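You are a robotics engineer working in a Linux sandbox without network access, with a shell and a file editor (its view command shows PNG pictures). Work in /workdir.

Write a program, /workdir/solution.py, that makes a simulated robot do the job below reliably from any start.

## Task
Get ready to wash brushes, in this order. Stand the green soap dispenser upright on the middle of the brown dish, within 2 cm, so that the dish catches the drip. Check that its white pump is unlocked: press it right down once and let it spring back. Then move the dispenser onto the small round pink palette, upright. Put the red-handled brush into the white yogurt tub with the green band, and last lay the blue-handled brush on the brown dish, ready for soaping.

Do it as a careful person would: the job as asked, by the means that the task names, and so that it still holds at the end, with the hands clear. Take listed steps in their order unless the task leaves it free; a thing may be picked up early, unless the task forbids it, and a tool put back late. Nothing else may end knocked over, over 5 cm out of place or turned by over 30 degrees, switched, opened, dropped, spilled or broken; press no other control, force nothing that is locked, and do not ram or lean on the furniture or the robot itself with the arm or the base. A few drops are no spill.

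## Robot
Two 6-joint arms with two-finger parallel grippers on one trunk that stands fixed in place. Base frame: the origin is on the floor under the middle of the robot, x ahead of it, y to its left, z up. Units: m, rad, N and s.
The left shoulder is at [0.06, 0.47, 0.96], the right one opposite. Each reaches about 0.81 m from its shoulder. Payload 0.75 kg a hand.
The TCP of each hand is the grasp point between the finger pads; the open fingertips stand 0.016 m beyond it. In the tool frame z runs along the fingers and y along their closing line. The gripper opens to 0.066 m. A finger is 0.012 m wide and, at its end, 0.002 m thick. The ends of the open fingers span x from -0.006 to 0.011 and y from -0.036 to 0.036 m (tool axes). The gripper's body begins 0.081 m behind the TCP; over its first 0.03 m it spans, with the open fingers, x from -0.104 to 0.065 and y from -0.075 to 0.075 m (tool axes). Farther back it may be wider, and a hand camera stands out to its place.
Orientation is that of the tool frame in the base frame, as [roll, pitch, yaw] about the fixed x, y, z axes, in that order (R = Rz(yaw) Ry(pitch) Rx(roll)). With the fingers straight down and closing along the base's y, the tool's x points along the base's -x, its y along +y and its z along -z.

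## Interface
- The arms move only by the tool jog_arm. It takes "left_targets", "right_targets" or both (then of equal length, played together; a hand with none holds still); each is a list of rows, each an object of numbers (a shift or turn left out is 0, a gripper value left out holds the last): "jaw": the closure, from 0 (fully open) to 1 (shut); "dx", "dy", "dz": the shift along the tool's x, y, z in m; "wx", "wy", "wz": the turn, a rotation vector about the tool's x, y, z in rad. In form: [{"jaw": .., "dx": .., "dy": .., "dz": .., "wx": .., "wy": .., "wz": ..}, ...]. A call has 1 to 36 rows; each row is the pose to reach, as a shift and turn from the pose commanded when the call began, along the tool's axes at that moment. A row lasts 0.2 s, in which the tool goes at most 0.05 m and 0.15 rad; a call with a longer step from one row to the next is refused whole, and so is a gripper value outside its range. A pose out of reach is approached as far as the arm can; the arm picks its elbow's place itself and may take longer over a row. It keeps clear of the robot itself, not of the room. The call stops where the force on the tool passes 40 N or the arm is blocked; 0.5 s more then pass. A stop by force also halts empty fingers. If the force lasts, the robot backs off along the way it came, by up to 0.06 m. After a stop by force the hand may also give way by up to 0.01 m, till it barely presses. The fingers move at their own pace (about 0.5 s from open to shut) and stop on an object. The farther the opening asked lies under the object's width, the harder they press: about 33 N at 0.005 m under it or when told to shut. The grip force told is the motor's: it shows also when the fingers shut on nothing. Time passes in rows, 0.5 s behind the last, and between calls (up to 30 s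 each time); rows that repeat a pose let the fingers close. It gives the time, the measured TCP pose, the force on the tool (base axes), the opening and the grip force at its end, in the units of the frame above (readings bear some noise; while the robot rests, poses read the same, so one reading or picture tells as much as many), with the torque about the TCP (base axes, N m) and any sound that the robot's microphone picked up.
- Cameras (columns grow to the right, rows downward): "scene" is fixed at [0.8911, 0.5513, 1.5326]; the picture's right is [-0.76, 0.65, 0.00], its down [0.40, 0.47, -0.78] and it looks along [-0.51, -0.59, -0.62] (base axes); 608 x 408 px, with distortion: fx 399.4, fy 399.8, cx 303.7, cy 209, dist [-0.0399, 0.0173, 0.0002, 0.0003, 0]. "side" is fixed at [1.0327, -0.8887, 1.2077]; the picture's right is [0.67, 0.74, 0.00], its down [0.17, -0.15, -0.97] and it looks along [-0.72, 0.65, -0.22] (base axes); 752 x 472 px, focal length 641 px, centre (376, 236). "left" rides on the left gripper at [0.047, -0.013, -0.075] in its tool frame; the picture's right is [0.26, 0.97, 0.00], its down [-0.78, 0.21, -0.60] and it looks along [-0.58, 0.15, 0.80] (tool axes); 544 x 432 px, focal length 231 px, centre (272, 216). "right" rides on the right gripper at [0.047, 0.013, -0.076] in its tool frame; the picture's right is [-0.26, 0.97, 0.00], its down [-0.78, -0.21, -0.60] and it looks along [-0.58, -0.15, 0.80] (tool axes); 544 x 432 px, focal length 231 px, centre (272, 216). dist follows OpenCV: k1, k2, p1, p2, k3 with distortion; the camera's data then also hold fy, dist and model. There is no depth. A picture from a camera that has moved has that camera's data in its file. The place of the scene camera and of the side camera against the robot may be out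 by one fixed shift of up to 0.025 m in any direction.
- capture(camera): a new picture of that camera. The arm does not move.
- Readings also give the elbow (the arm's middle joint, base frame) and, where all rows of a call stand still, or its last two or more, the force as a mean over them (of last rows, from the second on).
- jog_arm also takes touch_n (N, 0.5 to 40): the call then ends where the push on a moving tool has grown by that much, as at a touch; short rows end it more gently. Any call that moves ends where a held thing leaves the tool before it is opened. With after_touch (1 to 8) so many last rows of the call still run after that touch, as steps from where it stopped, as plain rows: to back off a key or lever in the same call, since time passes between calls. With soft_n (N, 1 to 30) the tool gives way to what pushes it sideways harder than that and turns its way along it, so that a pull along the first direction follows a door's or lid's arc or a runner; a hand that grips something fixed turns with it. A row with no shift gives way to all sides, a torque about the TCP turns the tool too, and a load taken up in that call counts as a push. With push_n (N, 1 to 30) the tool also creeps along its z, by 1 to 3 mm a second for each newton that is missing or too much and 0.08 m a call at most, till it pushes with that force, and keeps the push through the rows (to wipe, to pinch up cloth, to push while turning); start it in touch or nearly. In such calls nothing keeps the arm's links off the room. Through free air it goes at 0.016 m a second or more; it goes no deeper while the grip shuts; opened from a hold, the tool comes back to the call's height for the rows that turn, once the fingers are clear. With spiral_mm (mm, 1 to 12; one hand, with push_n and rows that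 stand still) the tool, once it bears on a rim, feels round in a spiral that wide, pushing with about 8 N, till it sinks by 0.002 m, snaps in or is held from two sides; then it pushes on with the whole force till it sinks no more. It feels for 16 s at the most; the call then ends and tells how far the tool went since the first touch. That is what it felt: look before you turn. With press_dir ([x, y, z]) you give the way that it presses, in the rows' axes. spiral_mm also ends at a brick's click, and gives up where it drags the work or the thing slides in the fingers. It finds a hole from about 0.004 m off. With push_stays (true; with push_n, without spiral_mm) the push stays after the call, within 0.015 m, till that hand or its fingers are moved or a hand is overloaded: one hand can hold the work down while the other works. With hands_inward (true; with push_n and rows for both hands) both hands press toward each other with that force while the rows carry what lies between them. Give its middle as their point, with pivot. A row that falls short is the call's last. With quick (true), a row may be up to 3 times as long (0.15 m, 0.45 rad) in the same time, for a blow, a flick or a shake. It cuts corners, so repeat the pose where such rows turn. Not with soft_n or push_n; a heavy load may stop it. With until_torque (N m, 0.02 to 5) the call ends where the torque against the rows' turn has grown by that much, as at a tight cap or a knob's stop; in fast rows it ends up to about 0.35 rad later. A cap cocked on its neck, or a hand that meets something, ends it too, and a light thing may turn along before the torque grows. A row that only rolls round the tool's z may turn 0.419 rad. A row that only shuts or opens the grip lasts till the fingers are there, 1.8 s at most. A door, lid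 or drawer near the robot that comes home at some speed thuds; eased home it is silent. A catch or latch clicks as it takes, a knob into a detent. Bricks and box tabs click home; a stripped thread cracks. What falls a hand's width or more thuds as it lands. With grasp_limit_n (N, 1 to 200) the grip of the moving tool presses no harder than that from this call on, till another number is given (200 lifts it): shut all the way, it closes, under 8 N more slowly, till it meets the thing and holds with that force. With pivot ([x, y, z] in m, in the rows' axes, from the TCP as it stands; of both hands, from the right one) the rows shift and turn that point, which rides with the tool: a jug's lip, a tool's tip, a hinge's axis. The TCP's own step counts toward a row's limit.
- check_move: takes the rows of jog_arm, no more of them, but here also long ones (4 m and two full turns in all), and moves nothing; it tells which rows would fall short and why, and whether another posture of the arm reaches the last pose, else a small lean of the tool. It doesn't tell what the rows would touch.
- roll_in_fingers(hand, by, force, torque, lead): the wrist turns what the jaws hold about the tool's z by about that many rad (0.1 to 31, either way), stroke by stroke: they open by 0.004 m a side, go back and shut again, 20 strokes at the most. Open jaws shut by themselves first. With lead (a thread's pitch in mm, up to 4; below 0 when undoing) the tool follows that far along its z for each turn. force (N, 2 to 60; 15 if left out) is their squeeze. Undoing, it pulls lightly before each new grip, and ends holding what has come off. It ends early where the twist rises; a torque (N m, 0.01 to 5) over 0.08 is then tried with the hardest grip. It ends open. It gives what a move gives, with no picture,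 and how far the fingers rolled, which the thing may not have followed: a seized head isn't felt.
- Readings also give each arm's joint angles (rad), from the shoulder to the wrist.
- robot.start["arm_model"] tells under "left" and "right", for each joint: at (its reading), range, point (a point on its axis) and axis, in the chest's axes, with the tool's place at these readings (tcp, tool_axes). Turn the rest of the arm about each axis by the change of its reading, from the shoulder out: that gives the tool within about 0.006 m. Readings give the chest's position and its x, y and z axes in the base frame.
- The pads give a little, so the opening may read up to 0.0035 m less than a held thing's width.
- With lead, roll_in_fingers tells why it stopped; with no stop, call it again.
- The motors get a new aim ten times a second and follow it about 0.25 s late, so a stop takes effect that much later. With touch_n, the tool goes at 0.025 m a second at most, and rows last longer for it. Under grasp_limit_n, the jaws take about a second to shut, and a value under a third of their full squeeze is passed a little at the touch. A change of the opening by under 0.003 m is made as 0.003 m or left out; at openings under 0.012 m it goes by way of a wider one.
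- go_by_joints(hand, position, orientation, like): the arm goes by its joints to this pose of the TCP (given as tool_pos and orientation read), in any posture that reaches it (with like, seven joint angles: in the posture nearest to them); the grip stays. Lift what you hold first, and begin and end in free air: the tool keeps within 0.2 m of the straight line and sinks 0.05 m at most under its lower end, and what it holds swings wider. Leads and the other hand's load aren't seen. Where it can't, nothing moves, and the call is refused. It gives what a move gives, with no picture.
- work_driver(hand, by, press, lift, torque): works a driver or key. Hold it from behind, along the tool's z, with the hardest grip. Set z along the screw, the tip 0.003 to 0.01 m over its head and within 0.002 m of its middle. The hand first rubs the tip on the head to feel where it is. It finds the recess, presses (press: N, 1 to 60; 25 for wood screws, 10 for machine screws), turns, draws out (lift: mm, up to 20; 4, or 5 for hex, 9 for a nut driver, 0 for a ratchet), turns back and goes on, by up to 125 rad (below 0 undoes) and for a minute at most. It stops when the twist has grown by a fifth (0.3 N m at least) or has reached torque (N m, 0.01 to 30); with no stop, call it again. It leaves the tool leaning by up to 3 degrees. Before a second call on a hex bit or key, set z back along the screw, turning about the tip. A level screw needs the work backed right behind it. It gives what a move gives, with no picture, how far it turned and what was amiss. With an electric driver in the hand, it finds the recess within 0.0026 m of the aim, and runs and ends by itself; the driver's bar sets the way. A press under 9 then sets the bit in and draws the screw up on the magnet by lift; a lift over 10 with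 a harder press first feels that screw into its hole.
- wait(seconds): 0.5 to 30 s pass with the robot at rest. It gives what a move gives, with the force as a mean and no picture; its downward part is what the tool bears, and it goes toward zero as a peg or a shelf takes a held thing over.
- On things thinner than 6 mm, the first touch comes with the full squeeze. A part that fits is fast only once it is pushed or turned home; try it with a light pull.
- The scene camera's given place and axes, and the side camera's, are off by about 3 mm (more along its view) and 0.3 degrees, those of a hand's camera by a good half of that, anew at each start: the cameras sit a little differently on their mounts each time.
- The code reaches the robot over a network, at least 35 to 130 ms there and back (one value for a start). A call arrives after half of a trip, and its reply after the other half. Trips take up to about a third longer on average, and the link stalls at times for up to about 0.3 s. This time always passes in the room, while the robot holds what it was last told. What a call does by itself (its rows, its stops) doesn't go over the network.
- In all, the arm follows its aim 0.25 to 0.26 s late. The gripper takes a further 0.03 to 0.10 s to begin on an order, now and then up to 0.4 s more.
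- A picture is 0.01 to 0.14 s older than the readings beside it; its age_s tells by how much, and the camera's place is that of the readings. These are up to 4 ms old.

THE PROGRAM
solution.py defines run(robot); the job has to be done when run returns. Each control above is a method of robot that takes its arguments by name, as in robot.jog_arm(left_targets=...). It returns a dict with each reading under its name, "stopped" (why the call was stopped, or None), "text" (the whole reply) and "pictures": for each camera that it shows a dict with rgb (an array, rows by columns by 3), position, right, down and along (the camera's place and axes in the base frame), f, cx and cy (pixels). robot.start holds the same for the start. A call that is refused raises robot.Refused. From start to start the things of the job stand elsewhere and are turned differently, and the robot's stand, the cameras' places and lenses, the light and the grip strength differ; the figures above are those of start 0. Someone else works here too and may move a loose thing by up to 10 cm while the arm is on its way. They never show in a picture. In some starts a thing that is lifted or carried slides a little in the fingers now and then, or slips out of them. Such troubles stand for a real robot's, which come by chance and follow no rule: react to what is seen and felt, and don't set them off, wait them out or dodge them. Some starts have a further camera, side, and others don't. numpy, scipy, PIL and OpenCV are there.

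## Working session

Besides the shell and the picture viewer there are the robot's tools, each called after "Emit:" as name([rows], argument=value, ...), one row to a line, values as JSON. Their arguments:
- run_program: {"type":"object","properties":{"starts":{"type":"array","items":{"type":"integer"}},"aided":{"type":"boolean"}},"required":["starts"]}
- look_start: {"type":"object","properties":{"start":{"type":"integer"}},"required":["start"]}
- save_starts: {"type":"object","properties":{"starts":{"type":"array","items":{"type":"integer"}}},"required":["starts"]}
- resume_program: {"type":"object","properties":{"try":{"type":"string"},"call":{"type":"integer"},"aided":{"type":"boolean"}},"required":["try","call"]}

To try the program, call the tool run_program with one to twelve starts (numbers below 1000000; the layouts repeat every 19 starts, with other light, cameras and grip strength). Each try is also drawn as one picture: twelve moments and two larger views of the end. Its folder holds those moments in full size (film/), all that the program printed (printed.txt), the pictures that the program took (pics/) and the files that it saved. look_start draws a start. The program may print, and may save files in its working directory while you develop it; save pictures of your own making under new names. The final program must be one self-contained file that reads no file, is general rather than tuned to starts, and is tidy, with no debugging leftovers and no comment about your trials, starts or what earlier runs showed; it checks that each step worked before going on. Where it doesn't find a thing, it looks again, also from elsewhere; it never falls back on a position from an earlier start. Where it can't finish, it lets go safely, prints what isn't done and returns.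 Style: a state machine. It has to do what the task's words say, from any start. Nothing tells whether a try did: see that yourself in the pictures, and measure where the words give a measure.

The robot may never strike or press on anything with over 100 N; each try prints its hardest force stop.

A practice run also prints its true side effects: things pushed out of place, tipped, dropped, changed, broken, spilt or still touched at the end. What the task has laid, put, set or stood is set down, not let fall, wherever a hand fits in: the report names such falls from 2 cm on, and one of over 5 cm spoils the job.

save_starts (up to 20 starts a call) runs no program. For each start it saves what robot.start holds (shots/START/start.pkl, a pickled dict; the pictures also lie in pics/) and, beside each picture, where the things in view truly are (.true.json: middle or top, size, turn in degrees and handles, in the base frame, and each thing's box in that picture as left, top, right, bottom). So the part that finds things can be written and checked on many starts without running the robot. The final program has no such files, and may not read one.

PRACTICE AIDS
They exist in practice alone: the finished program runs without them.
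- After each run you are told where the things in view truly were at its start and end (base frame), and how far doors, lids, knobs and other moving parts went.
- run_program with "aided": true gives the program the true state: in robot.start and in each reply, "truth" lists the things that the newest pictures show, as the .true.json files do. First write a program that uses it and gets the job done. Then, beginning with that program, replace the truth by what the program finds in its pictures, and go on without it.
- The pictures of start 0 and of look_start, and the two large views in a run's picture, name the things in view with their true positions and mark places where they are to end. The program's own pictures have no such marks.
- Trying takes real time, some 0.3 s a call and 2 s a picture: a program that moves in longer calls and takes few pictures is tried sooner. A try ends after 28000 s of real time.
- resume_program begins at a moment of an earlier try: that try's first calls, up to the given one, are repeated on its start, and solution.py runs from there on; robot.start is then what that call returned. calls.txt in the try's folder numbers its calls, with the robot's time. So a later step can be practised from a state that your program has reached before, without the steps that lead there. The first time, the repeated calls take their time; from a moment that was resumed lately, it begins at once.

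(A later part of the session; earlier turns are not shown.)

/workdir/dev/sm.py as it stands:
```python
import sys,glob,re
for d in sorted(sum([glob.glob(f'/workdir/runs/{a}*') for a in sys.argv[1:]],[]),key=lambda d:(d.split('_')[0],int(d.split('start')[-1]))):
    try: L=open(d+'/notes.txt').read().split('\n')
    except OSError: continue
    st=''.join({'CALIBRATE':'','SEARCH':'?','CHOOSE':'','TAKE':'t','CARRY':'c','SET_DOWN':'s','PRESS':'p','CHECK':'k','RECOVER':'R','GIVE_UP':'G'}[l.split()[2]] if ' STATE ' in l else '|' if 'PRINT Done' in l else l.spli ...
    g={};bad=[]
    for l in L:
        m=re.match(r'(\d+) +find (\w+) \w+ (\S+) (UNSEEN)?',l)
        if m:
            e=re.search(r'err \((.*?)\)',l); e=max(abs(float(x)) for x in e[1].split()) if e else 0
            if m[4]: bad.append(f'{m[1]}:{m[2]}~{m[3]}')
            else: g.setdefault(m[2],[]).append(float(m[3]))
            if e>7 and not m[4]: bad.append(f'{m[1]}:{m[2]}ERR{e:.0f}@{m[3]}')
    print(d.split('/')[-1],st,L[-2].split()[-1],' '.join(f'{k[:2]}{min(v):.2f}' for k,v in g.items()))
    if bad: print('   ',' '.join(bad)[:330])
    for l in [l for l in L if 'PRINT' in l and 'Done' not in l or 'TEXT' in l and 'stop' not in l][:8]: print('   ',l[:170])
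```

Emit:
run_program(starts=[0,1,2,3,4,5,6], aided=true)

```text
start 0: the program ran to its end; ended at 320 s after 170 calls; force stops 0; side effects: none; picture: runs/009_start0/film.png
truly, at the start (base frame, m): soap dispenser middle [0.551, -0.283, 0.848], turned 90.0 degrees; glazed dish middle [0.603, -0.036, 0.793], turned -38.0 degrees; soap dispenser pump middle [0.551, -0.293, 0.938], slid to -0.0 (shut 0.0, open 0.013); round palette middle [0.396, -0.176, 0.786], turned -74.0 degrees; wash brush middle [0.462, 0.273, 0.786], turned 91.0 degrees; yogurt tub middle [0.569, 0.213, 0.844], turned 1.0 degrees; glaze brush middle [0.396, 0.159, 0.786], turned 105.0 degrees
truly, at the end (base frame, m): soap dispenser middle [0.397, -0.178, 0.861], turned 105.0 degrees; glazed dish middle [0.603, -0.036, 0.793], turned -38.0 degrees; soap dispenser pump middle [0.399, -0.187, 0.95], slid to -0.0 (shut 0.0, open 0.013); round palette middle [0.396, -0.176, 0.786], turned -74.0 degrees; wash brush middle [0.578, 0.197, 0.871], turned 113.0 degrees; yogurt tub middle [0.569, 0.213, 0.844], turned 1.0 degrees; glaze brush middle [0.604, -0.035, 0.811], turned -149.0 degrees; string spool middle [0.36, 0.45, 0.818], turned 90.0 degrees; twine offcut middle [0.46, 0.454, 0.782]; card set middle [0.64, 0.388, 0.819], turned 108.0 degrees; card set middle [0.645, 0.386, 0.822], turned 120.0 degrees; card set middle [0.649, 0.387, 0.825], turned 112.0 degrees; card set middle [0.655, 0.383, 0.828], turned 117.0 degrees; card set middle [0.638, 0.393, 0.816], turned 116.0 degrees
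truly, parts that move: soap dispenser pump slides from 0 (shut) to 13 (open) mm: -0 at the start, -0 to 13 on the way, -0 at the end; stickered laptop lid turns from 0 (shut) to 135 (open) degrees: 107 at the start, 107 to 107 on the way, 107 at the end

start 1: the program ran to its end; ended at 169 s after 83 calls; force stops 0; side effects: none; picture: runs/009_start1/film.png
truly, at the start (base frame, m): soap dispenser middle [0.538, -0.275, 0.848], turned 90.0 degrees; glazed dish middle [0.616, -0.027, 0.793], turned -104.0 degrees; soap dispenser pump middle [0.538, -0.285, 0.938], slid to -0.0 (shut 0.0, open 0.013); round palette middle [0.463, -0.106, 0.786], turned 168.0 degrees; wash brush middle [0.45, 0.271, 0.786], turned -60.0 degrees; yogurt tub middle [0.615, 0.201, 0.844], turned 21.0 degrees; glaze brush middle [0.331, 0.099, 0.786], turned 85.0 degrees
truly, at the end (base frame, m): soap dispenser middle [0.538, -0.275, 0.848], turned 90.0 degrees; glazed dish middle [0.616, -0.027, 0.793], turned -104.0 degrees; soap dispenser pump middle [0.538, -0.285, 0.938], slid to -0.0 (shut 0.0, open 0.013); round palette middle [0.463, -0.106, 0.786], turned 168.0 degrees; wash brush middle [0.45, 0.271, 0.786], turned -60.0 degrees; yogurt tub middle [0.615, 0.201, 0.844], turned 21.0 degrees; glaze brush middle [0.331, 0.099, 0.786], turned 85.0 degrees; string spool middle [0.36, 0.45, 0.818], turned 90.0 degrees; twine offcut middle [0.46, 0.454, 0.782]
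truly, parts that move: soap dispenser pump slides from 0 (shut) to 13 (open) mm: -0 at the start, -0 to -0 on the way, -0 at the end; stickered laptop lid turns from 0 (shut) to 135 (open) degrees: 107 at the start, 107 to 107 on the way, 107 at the end
83 Not done: stand the dispenser on the dish.
83 Not done: press the pump and let it spring back.
83 Not done: stand the dispenser on the palette.
83 Not done: put the red brush into the tub.
83 Not done: lay the blue brush on the dish.

start 2: the program ran to its end; ended at 215 s after 127 calls; force stops 0; side effects: none; picture: runs/009_start2/film.png
truly, at the start (base frame, m): soap dispenser middle [0.574, -0.322, 0.848], turned 90.0 degrees; glazed dish middle [0.591, -0.112, 0.793], turned 96.0 degrees; soap dispenser pump middle [0.574, -0.332, 0.938], slid to -0.0 (shut 0.0, open 0.013); round palette middle [0.405, -0.243, 0.786], turned 27.0 degrees; wash brush middle [0.474, 0.263, 0.786], turned -175.0 degrees; yogurt tub middle [0.628, 0.094, 0.844], turned 48.0 degrees; glaze brush middle [0.393, 0.1, 0.786], turned 74.0 degrees; string spool middle [0.41, 0.4, 0.818], turned 90.0 degrees
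truly, at the end (base frame, m): soap dispenser middle [0.405, -0.247, 0.861], turned 88.0 degrees; glazed dish middle [0.591, -0.112, 0.793], turned 96.0 degrees; soap dispenser pump middle [0.405, -0.257, 0.95], slid to -0.0 (shut 0.0, open 0.013); round palette middle [0.405, -0.243, 0.786], turned 27.0 degrees; wash brush middle [0.628, 0.12, 0.879], turned -88.0 degrees; yogurt tub middle [0.629, 0.094, 0.844], turned 48.0 degrees; glaze brush middle [0.593, -0.112, 0.811], turned 29.0 degrees; string spool middle [0.41, 0.4, 0.818], turned 90.0 degrees; twine offcut middle [0.51, 0.404, 0.782]
truly, parts that move: soap dispenser pump slides from 0 (shut) to 13 (open) mm: -0 at the start, -0 to 13 on the way, -0 at the end; stickered laptop lid turns from 0 (shut) to 135 (open) degrees: 107 at the start, 107 to 107 on the way, 107 at the end

start 3: the program ran to its end; ended at 468 s after 222 calls; force stops 0; side effects: none; picture: runs/009_start3/film.png
truly, at the start (base frame, m): soap dispenser middle [0.507, -0.294, 0.848], turned 90.0 degrees; glazed dish middle [0.61, -0.093, 0.793], turned -52.0 degrees; soap dispenser pump middle [0.507, -0.304, 0.938], slid to -0.0 (shut 0.0, open 0.013); round palette middle [0.376, -0.183, 0.786], turned 47.0 degrees; wash brush middle [0.545, 0.247, 0.786], turned -175.0 degrees; yogurt tub middle [0.645, 0.103, 0.844], turned -175.0 degrees; glaze brush middle [0.37, 0.25, 0.786], turned -115.0 degrees
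truly, at the end (base frame, m): soap dispenser middle [0.377, -0.181, 0.861], turned 106.0 degrees; glazed dish middle [0.61, -0.093, 0.793], turned -52.0 degrees; soap dispenser pump middle [0.38, -0.191, 0.95], slid to -0.0 (shut 0.0, open 0.013); round palette middle [0.376, -0.183, 0.786], turned 47.0 degrees; wash brush middle [0.623, 0.091, 0.878], turned 22.0 degrees; yogurt tub middle [0.647, 0.103, 0.844], turned -175.0 degrees; glaze brush middle [0.613, -0.091, 0.811], turned -149.0 degrees; string spool middle [0.36, 0.45, 0.818], turned 90.0 degrees; twine offcut middle [0.46, 0.454, 0.782]; card set middle [0.64, 0.388, 0.819], turned 108.0 degrees; card set middle [0.645, 0.386, 0.822], turned 120.0 degrees; card set middle [0.649, 0.387, 0.825], turned 112.0 degrees; card set middle [0.655, 0.382, 0.828], turned 117.0 degrees
truly, parts that move: soap dispenser pump slides from 0 (shut) to 13 (open) mm: -0 at the start, -0 to 12.7 on the way, -0 at the end; stickered laptop lid turns from 0 (shut) to 135 (open) degrees: 107 at the start, 107 to 107 on the way, 107 at the end
115 Setback: stopped in row 14 (left hand): the held thing left the tool; the commanded pose is now the measured one.

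start 4: the program ran to its end; ended at 300 s after 149 calls; force stops 0; side effects: none; picture: runs/009_start4/film.png
truly, at the start (base frame, m): soap dispenser middle [0.672, -0.128, 0.848], turned 90.0 degrees; glazed dish middle [0.519, -0.017, 0.793], turned -93.0 degrees; soap dispenser pump middle [0.672, -0.138, 0.938], slid to -0.0 (shut 0.0, open 0.013); round palette middle [0.531, -0.188, 0.786], turned 15.0 degrees; wash brush middle [0.468, 0.243, 0.786], turned 96.0 degrees; yogurt tub middle [0.568, 0.133, 0.844], turned 88.0 degrees; glaze brush middle [0.423, 0.026, 0.786], turned -90.0 degrees
truly, at the end (base frame, m): soap dispenser middle [0.533, -0.186, 0.861], turned 76.0 degrees; glazed dish middle [0.519, -0.017, 0.793], turned -93.0 degrees; soap dispenser pump middle [0.53, -0.195, 0.95], slid to -0.0 (shut 0.0, open 0.013); round palette middle [0.531, -0.188, 0.786], turned 15.0 degrees; wash brush middle [0.554, 0.111, 0.877], turned 61.0 degrees; yogurt tub middle [0.568, 0.133, 0.844], turned 87.0 degrees; glaze brush middle [0.519, -0.018, 0.811], turned -135.0 degrees; string spool middle [0.36, 0.45, 0.818], turned 90.0 degrees; twine offcut middle [0.46, 0.454, 0.782]; card set middle [0.64, 0.388, 0.819], turned 108.0 degrees; card set middle [0.645, 0.386, 0.822], turned 120.0 degrees; card set middle [0.649, 0.387, 0.825], turned 112.0 degrees; card set middle [0.655, 0.382, 0.828], turned 117.0 degrees; card set middle [0.638, 0.393, 0.816], turned 116.0 degrees; paperback book middle [0.643, 0.364, 0.797], turned 110.0 degrees
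truly, parts that move: soap dispenser pump slides from 0 (shut) to 13 (open) mm: -0 at the start, -0 to 13 on the way, -0 at the end; stickered laptop lid turns from 0 (shut) to 135 (open) degrees: 107 at the start, 107 to 107 on the way, 107 at the end

start 5: the simulator could not run this start; take another

start 6: the program ran to its end; ended at 316 s after 166 calls; force stops 2, the hardest at 68 N; side effects: none; picture: runs/009_start6/film.png
truly, at the start (base frame, m): soap dispenser middle [0.478, -0.219, 0.848], turned 90.0 degrees; glazed dish middle [0.605, -0.046, 0.793], turned 19.0 degrees; soap dispenser pump middle [0.478, -0.229, 0.938], slid to -0.0 (shut 0.0, open 0.013); round palette middle [0.364, -0.216, 0.786], turned -98.0 degrees; wash brush middle [0.474, 0.157, 0.786], turned 88.0 degrees; yogurt tub middle [0.643, 0.163, 0.844], turned 91.0 degrees; glaze brush middle [0.331, 0.194, 0.786], turned -108.0 degrees
truly, at the end (base frame, m): soap dispenser middle [0.365, -0.216, 0.861], turned 91.0 degrees; glazed dish middle [0.605, -0.046, 0.793], turned 19.0 degrees; soap dispenser pump middle [0.365, -0.226, 0.95], slid to -0.0 (shut 0.0, open 0.013); round palette middle [0.364, -0.216, 0.786], turned -98.0 degrees; wash brush middle [0.645, 0.136, 0.878], turned 91.0 degrees; yogurt tub middle [0.644, 0.163, 0.844], turned 90.0 degrees; glaze brush middle [0.606, -0.045, 0.811], turned -49.0 degrees; string spool middle [0.36, 0.45, 0.818], turned 90.0 degrees; twine offcut middle [0.46, 0.454, 0.782]; card set middle [0.64, 0.388, 0.819], turned 108.0 degrees; card set middle [0.645, 0.386, 0.822], turned 120.0 degrees; card set middle [0.649, 0.387, 0.825], turned 112.0 degrees; card set middle [0.655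, 0.382, 0.828], turned 117.0 degrees
truly, parts that move: soap dispenser pump slides from 0 (shut) to 13 (open) mm: -0 at the start, -0 to 13 on the way, -0 at the end; stickered laptop lid turns from 0 (shut) to 135 (open) degrees: 107 at the start, 107 to 107 on the way, 107 at the end
109 Setback: stopped in row 1 (left hand): the force on the tool passed its limit at 68 N (the readings are from after the stop); the commanded pose is now the measured one.
130 Setback: stopped in row 1 (left hand): the force on the tool passed its limit at 56 N (the readings are from after the stop); the commanded pose is now the measured one.
```

```bash
cd /workdir/dev; python sm.py 009
```

```text
009_start0 Rtcs|Rp|Rtcs|LtcsLtcs|LtcsRtcs|k wall=549 so0.71 yo0.72 br0.84 pi0.71 re0.91 bl0.97
    20:yogurt~0.58 67:brown~0.67 74:yogurt~0.58 83:yogurt~0.54 87:yogurt~0.56 94:yogurt~0.69 107:yogurt~0.64 114:yogurt~0.59 114:pink~0.40 123:yogurt~0.55 123:pink~0.56 123:blue~0.43 127:yogurt~0.65 127:pink~0.69 135:yogurt~0.67 135:pink~0.69 144:yogurt~0.60 144:pink~0.69 149:yogurt~0.49 149:pink~0.59 156:yogurt~0.64 165:yogurt~0.64
009_start1 Rt?Rt?Rt?Rt?Rt?Rt?G wall=245 so0.86 yo0.72 br1.14 pi1.06 re1.08 bl1.04
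    20:soap~0.69 31:soap~0.69 42:soap~0.68 53:soap~0.68 64:soap~0.68 75:soap~0.69
    83 PRINT Not done: stand the dispenser on the dish.
    83 PRINT Not done: press the pump and let it spring back.
    83 PRINT Not done: stand the dispenser on the palette.
    83 PRINT Not done: put the red brush into the tub.
    83 PRINT Not done: lay the blue brush on the dish.
009_start2 Rtcs|Rp|Rtcs|Ltcs|Rtcs|k wall=358 so0.75 yo0.73 br0.73 pi0.83 re0.83 bl0.83
    37:pinkERR7@0.83 70:pinkERR7@0.97 79:pinkERR7@0.92 84:pink~0.62 84:blueERR11@0.98 92:yogurt~0.62 92:pink~0.60 92:blueERR8@0.83 101:yogurt~0.62 101:pink~0.60 101:blue~0.19 106:pink~0.60 106:red~0.54 113:soapERR13@0.79 113:pinkERR9@0.83 113:red~0.60 122:soap~0.51 122:pinkERR8@0.88 122:red~0.58 127:red~0.68
009_start3 Rtcs|Rp|Rtcs|LtcsLtcR?LtcsLtcs|LtcsRtRtcs|k wall=800 so0.74 yo0.71 br0.72 pi0.73 re0.85 bl0.91
    20:pink~0.66 62:yogurt~0.66 88:soap~0.65 88:pink~0.62 96:soap~0.63 96:pink~0.60 105:soap~0.66 105:pink~0.61 111:pink~0.64 128:yogurt~0.69 128:pink~0.58 151:pink~0.59 159:pink~0.68 168:yogurt~0.65 181:pink~0.65 194:soap~0.37 194:pink~0.12 198:soap~0.31 198:yogurt~0.70 198:pink~0.00 206:pink~0.67 217:pink~0.69
    115 PRINT Setback: stopped in row 14 (left hand): the held thing left the tool; the commanded pose is now the measured one.
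009_start4 Rtcs|Rp|Rtcs|LtcsRtcs|Rtcs|k wall=524 so0.73 yo0.70 br0.70 pi0.76 re0.82 bl0.85
    36:yogurt~0.57 41:brown~0.70 63:yogurt~0.66 70:blueERR94@0.90 70:soap~0.68 80:blueERR94@0.90 84:blueERR97@0.90 122:yogurt~0.65 127:pink~0.68 127:red~0.52 149:redERR7@0.83
009_start5 Rtcs|Lp|Ltcs|LtLtLtc 71 so0.78 yo0.70 br0.82 pi0.76 re0.71 bl0.72
    27:yogurt~0.66 27:soapERR9@0.79 36:yogurt~0.58 41:yogurt~0.55 41:brown~0.60 60:yogurt~0.53 60:brown~0.64 64:yogurt~0.60 64:brown~0.56 64:red~0.56 72:yogurt~0.63 85:yogurt~0.68 85:pink~0.52 85:blueERR108@0.72 89:yogurt~0.69 89:pink~0.56 89:blueERR124@0.78 93:yogurt~0.66 93:pink~0.52 93:blueERR126@0.77 101:blueERR137@0.74 105:blue
009_start6 Rtcs|Rp|Rtcs|Ltcs|LtR?LtLtR?Ltcs|k wall=511 so0.81 yo0.70 br0.75 pi0.71 re0.73 bl0.86
    20:yogurt~0.65 20:pink~0.69 28:yogurt~0.66 37:yogurt~0.62 63:yogurt~0.59 70:yogurt~0.66 79:yogurt~0.66 83:yogurt~0.69 83:pink~0.62 100:yogurt~0.54 100:blue~0.48 100:redERR11@0.77 106:redERR11@0.80 118:yogurt~0.69 123:yogurt~0.67 123:redERR7@0.83 127:yogurt~0.68 127:redERR7@0.84 139:yogurt~0.68 144:yogurt~0.60 144:redERR7@0.86 15
    109 PRINT Setback: stopped in row 1 (left hand): the force on the tool passed its limit at 68 N (the readings are from after the stop); the commanded pose is now the meas
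    130 PRINT Setback: stopped in row 1 (left hand): the force on the tool passed its limit at 56 N (the readings are from after the stop); the commanded pose is now the meas
```

```bash
cd /workdir/runs; ls 009_start5 | head; tail -32 009_start5/notes.txt | grep -v 'find \(yog\|brown\|pink\|soap\)' | cut -c1-165; ps aux --sort=-%cpu | head -4 | cut -c1-150
```

```text
notes.txt
pics
printed.txt
solution.py
89   plan left grasp (-70.0 0.0 10.0) [ 0.  0. -1.] goal (587.8 190.4 879.1) [-0.38  0.45  2.04 -0.07  0.63 -0.24] [-0.28  0.74  1.47 -1.79  0.78 -0.65]
89 STATE TAKE t=167 cpu=42 wall=288
90     move r (421.2 -19.6 1191.6) miss (0.2 -1.2 1.1 -1.7 0.6 -3.4) F [18.2, 19.7, 15.2] load 0.0 w 0.066
91     move l (351.7 342.8 865.9) miss (0.8 -0.2 -0.3 -3.6 0.3 -0.2) F [12.1, -3.8, -2.9] load 0.0 w 0.066
93   find red brush 0.94  (420.3 332.6 786.2) yaw -8 tilt 0.9 err (-1.7 -0.4 0.2) tyaw -8.0 ttilt 0
93   find blue brush 0.77  (484.0 182.7 786.2) yaw -175 tilt 0.1 err (126.0 39.7 0.2) tyaw 122.0 ttilt 0
94     move l (350.9 341.6 814.8) miss (-0.1 -0.9 0.7 1.3 -0.7 2.1) F [2.4, -0.5, 6.2] load 0.0 w 0.036
95     move l (351.1 342.6 795.8) miss (0.1 0.4 -0.3 0.1 1.4 -3.8) F [3.1, -1.8, 8.6] load 0.0 w 0.036
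96     grip l 0.0129 20.6 (351.9 345.8 795.7) [-0.37  0.45  2.04 -0.07  0.63 -0.24]
96 STATE CARRY t=177 cpu=43 wall=300
98     move l (568.0 169.8 1086.3) miss (-0.5 1.5 -1.6 6.7 2.1 -0.9) F [2.4, 1.1, 5.5] load 0.0 w 0.0125
99     TRUE wash brush [0.586, 0.19, 1.022] 67.0 71 [0.927, 1.117] None
101   find blue brush 0.74  (495.1 184.7 786.2) yaw -174 tilt 0.1 err (137.1 41.7 0.2) tyaw 122.0 ttilt 0
101   in hand moved (-1.7 -2.0 -1.5 -5.2 -13.3 -9.7)
101   find red brush 0.78  (585.6 190.3 1021.0) yaw 66 tilt 71.5 err (-0.4 0.3 -1.0) tyaw 67.0 ttilt 71
102     move l (624.4 123.1 1084.2) miss (0.5 0.6 -0.2 4.6 -8.7 -1.8) F [-20.9, 7.8, -4.8] load 0.0 w 0.0125
103     TRUE wash brush [0.641, 0.144, 1.02] 68.0 71 [0.925, 1.115] None
105   find blue brush 0.67 UNSEEN (495.1 184.7 786.2) yaw -174 tilt 0.1 err (137.1 41.7 0.2) tyaw 122.0 ttilt 0
105   in hand moved (-0.2 0.1 -0.1 4.8 -1.3 2.6)
105   find red brush 0.83  (641.4 144.1 1018.8) yaw 67 tilt 71.0 err (0.4 0.1 -1.2) tyaw 68.0 ttilt 71
USER       PID %CPU %MEM    VSZ   RSS TTY      STAT START   TIME COMMAND
root         1  0.2  0.3  65004 13028 ?        S<Ll 08:00   1:24 /process_api --firecracker-init --addr 0.0.0.0:2024 --max-ws-buffer-size 32768 --bloc
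root      3066  0.1  0.0      0     0 ?        I    18:09   0:00 [kdamond.0]
```

```bash
cd /workdir/runs; awk '$1>=100 && $1<=111' 009_start6/notes.txt | grep -v 'find \(yog\|brown\|pink\|soap\)' | cut -c1-190; echo;  awk '$1>=111 && $1<=123' 009_start3/notes.txt | grep -v 'find \(yog\|brown\|pink\|soap\)' | cut -c1-150
```

```text
100   find blue brush 0.48 UNSEEN (333.5 193.6 787.3) yaw -106 tilt 5.3 err (2.5 -0.4 1.3) tyaw -108.0 ttilt 0
100   find red brush 0.77  (651.4 145.2 866.6) yaw 71 tilt 59.2 err (6.4 9.2 -11.4) tyaw 91.0 ttilt 90
100 STATE CHOOSE t=201 cpu=53 wall=345
100 PRINT Done: put the red brush into the tub.
100 STATE CHOOSE t=201 cpu=53 wall=345
100   plan left grasp (-94.9 0.0 11.7) [ 0.56  0.   -0.83] goal (607.3 -44.4 811.0) [-0.21  0.57  2.03 -1.02  0.76  2.47] [-0.73  1.06  0.93 -0.11  0.55  0.12]
100 STATE TAKE t=201 cpu=53 wall=346
101     move r (476.4 -145.8 1001.6) miss (-0.2 0.2 0.5 -1.9 -0.1 2.2) F [-6.7, -3.7, 0.9] load 0.0 w 0.0658
104     move l (366.9 326.2 855.0) miss (1.6 0.6 1.3 6.4 -5.2 0.2) F [11.3, -2.8, -5.8] load 0.0 w 0.0661
106   find red brush 0.80  (656.0 144.1 866.7) yaw 64 tilt 59.2 err (11.0 8.1 -11.3) tyaw 91.0 ttilt 90
106   find blue brush 1.07  (331.9 194.3 786.6) yaw -108 tilt 5.3 err (0.9 0.3 0.6) tyaw -108.0 ttilt 0
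107     move l (362.0 295.7 810.2) miss (0.0 0.3 -1.0 3.5 2.2 -6.0) F [-10.9, 3.7, 5.6] load 0.0 w 0.0361
108     move l (360.6 290.5 799.7) miss (0.5 5.3 3.3 1.4 -4.2 -6.5) F [-1.4, 12.4, 22.4] load 0.0 w 0.037
109    TEXT stops so far: 1, the hardest at 68 N
109    TEXT stopped in row 1 (left hand): the force on the tool passed its limit at 68 N (the readings are from after the stop); the commanded pose is now the measured one
109 PRINT Setback: stopped in row 1 (left hand): the force on the tool passed its limit at 68 N (the readings are from after the stop); the commanded pose is now the measured one.
109 STATE RECOVER t=224 cpu=55 wall=377
110     grip l 0.0288 0.0 (357.3 288.9 799.4) [-0.19  0.57  2.02 -0.97  0.79  2.46]

111   find red brush 1.10  (418.6 78.7 787.0) yaw -179 tilt 0.0 err (-0.4 -2.3 1.0) tyaw -179.0 ttilt 0
111   find blue brush 1.16  (370.4 247.9 786.7) yaw -115 tilt 0.7 err (0.4 -2.1 0.7) tyaw -115.0 ttilt 0
112     move l (482.0 79.4 815.9) miss (-0.5 -0.1 0.5 3.1 -0.1 -4.8) F [-16.0, 15.9, 3.0] load 0.0 w 0.0357
113     move l (487.3 79.2 798.6) miss (1.0 -0.3 0.8 -1.6 -2.5 -1.7) F [-15.1, 14.7, 4.6] load 0.0 w 0.0357
114     grip l 0.0126 25.0 (488.7 78.9 798.7) [-0.8   1.08  0.87  0.22  1.05  2.26]
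114 STATE CARRY t=243 cpu=72 wall=413
115    TEXT stopped in row 14 (left hand): the held thing left the tool; the commanded pose is now the measured one
115 PRINT Setback: stopped in row 14 (left hand): the held thing left the tool; the commanded pose is now the measured one.
115 STATE RECOVER t=252 cpu=77 wall=434
116     grip l 0.036 0.0 (550.3 110.4 958.0) [-0.87  0.88  0.91  0.91  1.1   1.34]
118     move l (499.1 96.5 1002.4) miss (-0.6 -0.1 -2.1 -0.9 3.0 -1.7) F [15.0, -19.9, 0.0] load 0.0 w 0.036
118 STATE SEARCH t=257 cpu=77 wall=440
120     move l (360.5 159.5 1080.2) miss (0.5 -0.5 0.2 -1.2 -1.5 -0.9) F [3.3, -3.5, -4.7] load 0.0 w 0.0661
121     move r (361.4 -159.2 1073.1) miss (1.4 0.8 -6.9 -14.7 9.7 4.0) F [1.2, -0.6, 3.5] load 0.0 w 0.0661
122     TRUE wash brush [0.506, 0.089, 0.786] -153.0 0 [0.78, 0.792] None
```

```bash
cd /workdir/dev; wc -l parts/* dbg.py lib.py sm.py t_plan.py; cat build.sh; cat parts/p1_geom.py
```

```text
  223 parts/p1_geom.py
  237 parts/p2_view.py
  149 parts/p3_arm.py
  340 parts/p4_things.py
  242 parts/p5_plan.py
  351 parts/p6_job.py
   50 dbg.py
   34 lib.py
   16 sm.py
   56 t_plan.py
 1698 total
#!/bin/sh
cd /workdir/dev; if [ "$1" = final ]; then cat parts/p*.py > ../solution.py; else cat parts/p*.py dbg.py $1 > ../solution.py; fi; python -m py_compile ../solution.py; wc -l ../solution.py; date
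"""Get ready to wash brushes.

The arms and cameras are first calibrated against the speckles of the table top. A state machine then
looks at the things, plans each move with models of them and of the arms, and checks each step's result.
Poses are 4x4 matrices in the base frame; units are m, rad and N.
"""
import collections
import enum
import functools
import itertools

import cv2
import numpy as np
from scipy import ndimage
from scipy.spatial.distance import cdist
from scipy.spatial.transform import Rotation

HANDS = ('left', 'right')
OTHER = {'left': 'right', 'right': 'left'}
TABLE_Z = 0.78                                  # nominal: the calibration takes up the difference
AREA = (0.2, 1.0, -0.65, 0.65)                  # x and y limits of the part of the table that is looked at
UP = np.array([0.0, 0.0, 1.0])
DEG = np.pi / 180


class Setback(Exception):
    """A step did not work; it can be tried again after a new look."""


class ForceStop(Setback):
    """A move was stopped by the force reading."""


# ---------------------------------------------------------------- geometry

def rot_x(a):
    c, s = np.cos(a), np.sin(a)
    return np.array([[1, 0, 0], [0, c, -s], [0, s, c]])


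def rot_y(a):
    c, s = np.cos(a), np.sin(a)
    return np.array([[c, 0, s], [0, 1, 0], [-s, 0, c]])


def rot_z(a):
    c, s = np.cos(a), np.sin(a)
    return np.array([[c, -s, 0], [s, c, 0], [0, 0, 1]])


def rot_of(vector):
    return cv2.Rodrigues(np.array(vector, float))[0]


def vector_of(rotation):
    return cv2.Rodrigues(np.ascontiguousarray(rotation))[0].ravel()


def pose(rotation=np.eye(3), place=(0, 0, 0)):
    out = np.eye(4)
    out[:3, :3], out[:3, 3] = rotation, place
    return out


def inverse(frame):
    return pose(frame[:3, :3].T, -frame[:3, :3].T @ frame[:3, 3])


def apply(frame, points):
    return np.asarray(points) @ frame[:3, :3].T + frame[:3, 3]


def shifted(frame, shift):
    return pose(frame[:3, :3], frame[:3, 3] + shift)


def nudged(frame, step):
    """The frame after a shift and a turn about its own origin, both in base axes."""
    return pose(rot_of(step[3:]) @ frame[:3, :3], frame[:3, 3] + step[:3])


def gap(start, end):
    """The step that nudges one frame onto another."""
    return np.concatenate([end[:3, 3] - start[:3, 3], vector_of(end[:3, :3] @ start[:3, :3].T)])


def norm(vectors):
    return np.linalg.norm(vectors, axis=-1)


def heading(vector):
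    return np.arctan2(vector[1], vector[0])


def apart(start, end, lever):
    """How far two frames differ, a turn counting by what it moves at the end of a lever."""
    return norm(gap(start, end) * np.repeat([1, lever], 3))


def around(count):
    return np.linspace(0, 2 * np.pi, count, endpoint=False)


def ramp(value, zero, one):
    return np.clip((value - zero) / (one - zero), 0, 1)


def pointing(yaw, pitch, roll=0.0):
    """Tool axes with the fingers toward yaw and pitched down, the hand camera on the under side."""
    return rot_z(yaw) @ rot_y(np.pi / 2 + pitch) @ rot_z(roll)


# ---------------------------------------------------------------- kinematics

class Kinematics:
    """One arm. Its joints: waist, upper arm from upright, elbow bend, forearm roll, wrist bend, wrist roll."""

    LOW = np.array([-3.0, -1.55, 0.12, -2.95, 0.12, -3.02])
    HIGH = np.array([3.0, 1.385, 2.8, 2.95, 2.16, 3.02])
    # Expected size of the errors: joint zeros, sag under the links' weight, shoulder place, camera mount.
    ERROR_SIZE = np.array([0.035] * 6 + [0.002] * 3 + [0.004] * 3 + [0.002] * 3 + [0.003] * 3)

    def __init__(self, model, chest):
        points = np.array(model['point'])
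        self.shoulder = points[1] + chest
        self.upper, self.fore = norm(points[3] - points[1]), norm(points[5] - points[3])
        self.hand = norm(np.array(model['tcp']) - points[5])
        self.errors = np.zeros(len(self.ERROR_SIZE))

    def chain(self, q):
        """Elbow, wrist and tool frame of an ideal arm."""
        waist = rot_z(q[0])
        forearm = waist @ rot_y(q[1] + q[2])
        elbow = self.shoulder + self.upper * waist @ [np.sin(q[1]), 0, np.cos(q[1])]
        wrist = elbow + self.fore * forearm[:, 2]
        axes = forearm @ rot_z(q[3]) @ rot_y(q[4]) @ rot_z(q[5])
        return elbow, wrist, pose(axes, wrist + self.hand * axes[:, 2])

    def ideal_joints(self, tool, flipped=False):
        """Joints of an ideal arm for a tool frame; the elbow is straight where it is out of reach."""
        wrist = tool[:3, 3] - self.hand * tool[:3, 2] - self.shoulder
        waist = heading(wrist)
        bend = np.arccos(min(1, (wrist @ wrist - self.upper ** 2 - self.fore ** 2) / (2 * self.upper * self.fore)))
        lean = (np.arctan2(np.hypot(wrist[0], wrist[1]), wrist[2])
                - np.arctan2(self.fore * np.sin(bend), self.upper + self.fore * np.cos(bend)))
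        rest = (rot_z(waist) @ rot_y(lean + bend)).T @ tool[:3, :3]
        sign = -1 if flipped else 1
        return np.array([waist, lean, bend, heading(sign * rest[:, 2]), sign * np.arccos(min(1, rest[2, 2])),
                         np.arctan2(sign * rest[2, 1], -sign * rest[2, 0])])

    @staticmethod
    def loads(q):
        """Rough torques of the links' weight on shoulder, elbow and wrist."""
        s, c = np.sin(q[1] + q[2]), np.cos(q[1] + q[2])
        elbow = 4.2 * s + 0.9 * (s * np.cos(q[4]) + c * np.cos(q[3]) * np.sin(q[4]))
        return elbow + 7.0 * np.sin(q[1]), elbow, 0.9 * (s * np.cos(q[3]) * np.cos(q[4]) + c * np.sin(q[4]))

    def _joint_errors(self, q, errors):
        out = errors[:6].copy()
        out[[1, 2, 4]] += errors[6:9] * self.loads(q)
        return out

    def tool(self, q, errors=None):
        """Where the tool truly is when the joints read q."""
        errors = self.errors if errors is None else errors
        return shifted(self.chain(q + self._joint_errors(q, errors))[2], errors[9:12])

    def joints(self, tool):
        """The joint readings that truly bring the tool to this frame."""
        q = self.ideal_joints(shifted(tool, -self.errors[9:12]))
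        return q - self._joint_errors(q - self.errors[:6], self.errors) if q[2] > 0 else q

    def margins(self, q):
        """How far each joint is inside its usable range."""
        return np.minimum(q - self.LOW, self.HIGH - q)

    def track(self, tools, reserve=0.0):
        """The joints for a row of tool frames, or None if the arm cannot pass smoothly through them."""
        path = []
        for tool in tools:
            q = self.joints(tool)
            if (self.margins(q) < (reserve if path else -0.1)).any() or path and np.abs(q - path[-1]).max() > 0.5:
                return None
            path.append(q)

    def line(self, start, end, reserve=0.0):
        step, count = gap(start, end), int(apart(start, end, 0.2) / 0.02) + 2
        return self.track((nudged(start, step * share) for share in np.linspace(0, 1, count)), reserve)

    def levers(self, q):
        """How fast the tool rises as each joint turns."""
        return (np.array([self.chain(q + d)[2][2, 3] for d in np.eye(6) * 1e-4]) - self.chain(q)[2][2, 3]) / 1e-4

    def body(self, q, width):
        """Spheres (x, y, z, radius) that enclose the arm and its hand."""
        tool, hand = self.tool(q), hand_spheres(round(width, 3))
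        elbow, wrist, _ = self.chain(q + self.errors[:6])
        links = np.vstack([np.linspace(wrist, elbow, 8), np.linspace(elbow, self.shoulder, 6)[1:-1]])
        return np.vstack([np.c_[apply(tool, hand[:, :3]), hand[:, 3]], np.c_[links, np.full(len(links), 0.05)]])


OPENING = 0.066
CAMERA = np.array([0.047, 0, -0.075])
FINGERTIP = np.array([0.008, 0, 0.016])         # the corner on the camera's side, in tool axes
# Sections of a finger from its root to its tip: z, least x, greatest x, thickness.
FINGER = np.array([(-.081, -.03, .026, .04), (-.055, -.031, .024, .03), (-.03, -.024, .018, .02), (.016, -.006, .007, .002)])


def finger_points(side, width, levels):
    sections = np.transpose([np.interp(levels, FINGER[:, 0], column) for column in FINGER.T])
    return np.array([(x, side * (width / 2 + y), z) for z, least, greatest, thickness in sections
                     for x in (least, greatest) for y in (0, thickness)])


@functools.lru_cache(None)
def hand_spheres(width):
    fingers = np.vstack([finger_points(side, width, np.linspace(-0.07, FINGERTIP[2], 9)) for side in (1, -1)])
    rail = [(x, y, -.101, .026) for x in (-.018, .018) for y in np.linspace(-.056, .056, 5)]
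    rest = [(0, 0, -.145, .052), (0, 0, -.175, .05), (-.075, 0, -.115, .041), (.05, .013, -.086, .021), (.05, -.013, -.086, .021)]
    return np.vstack([np.c_[fingers, np.full(len(fingers), 0.002)], rail, rest])
```

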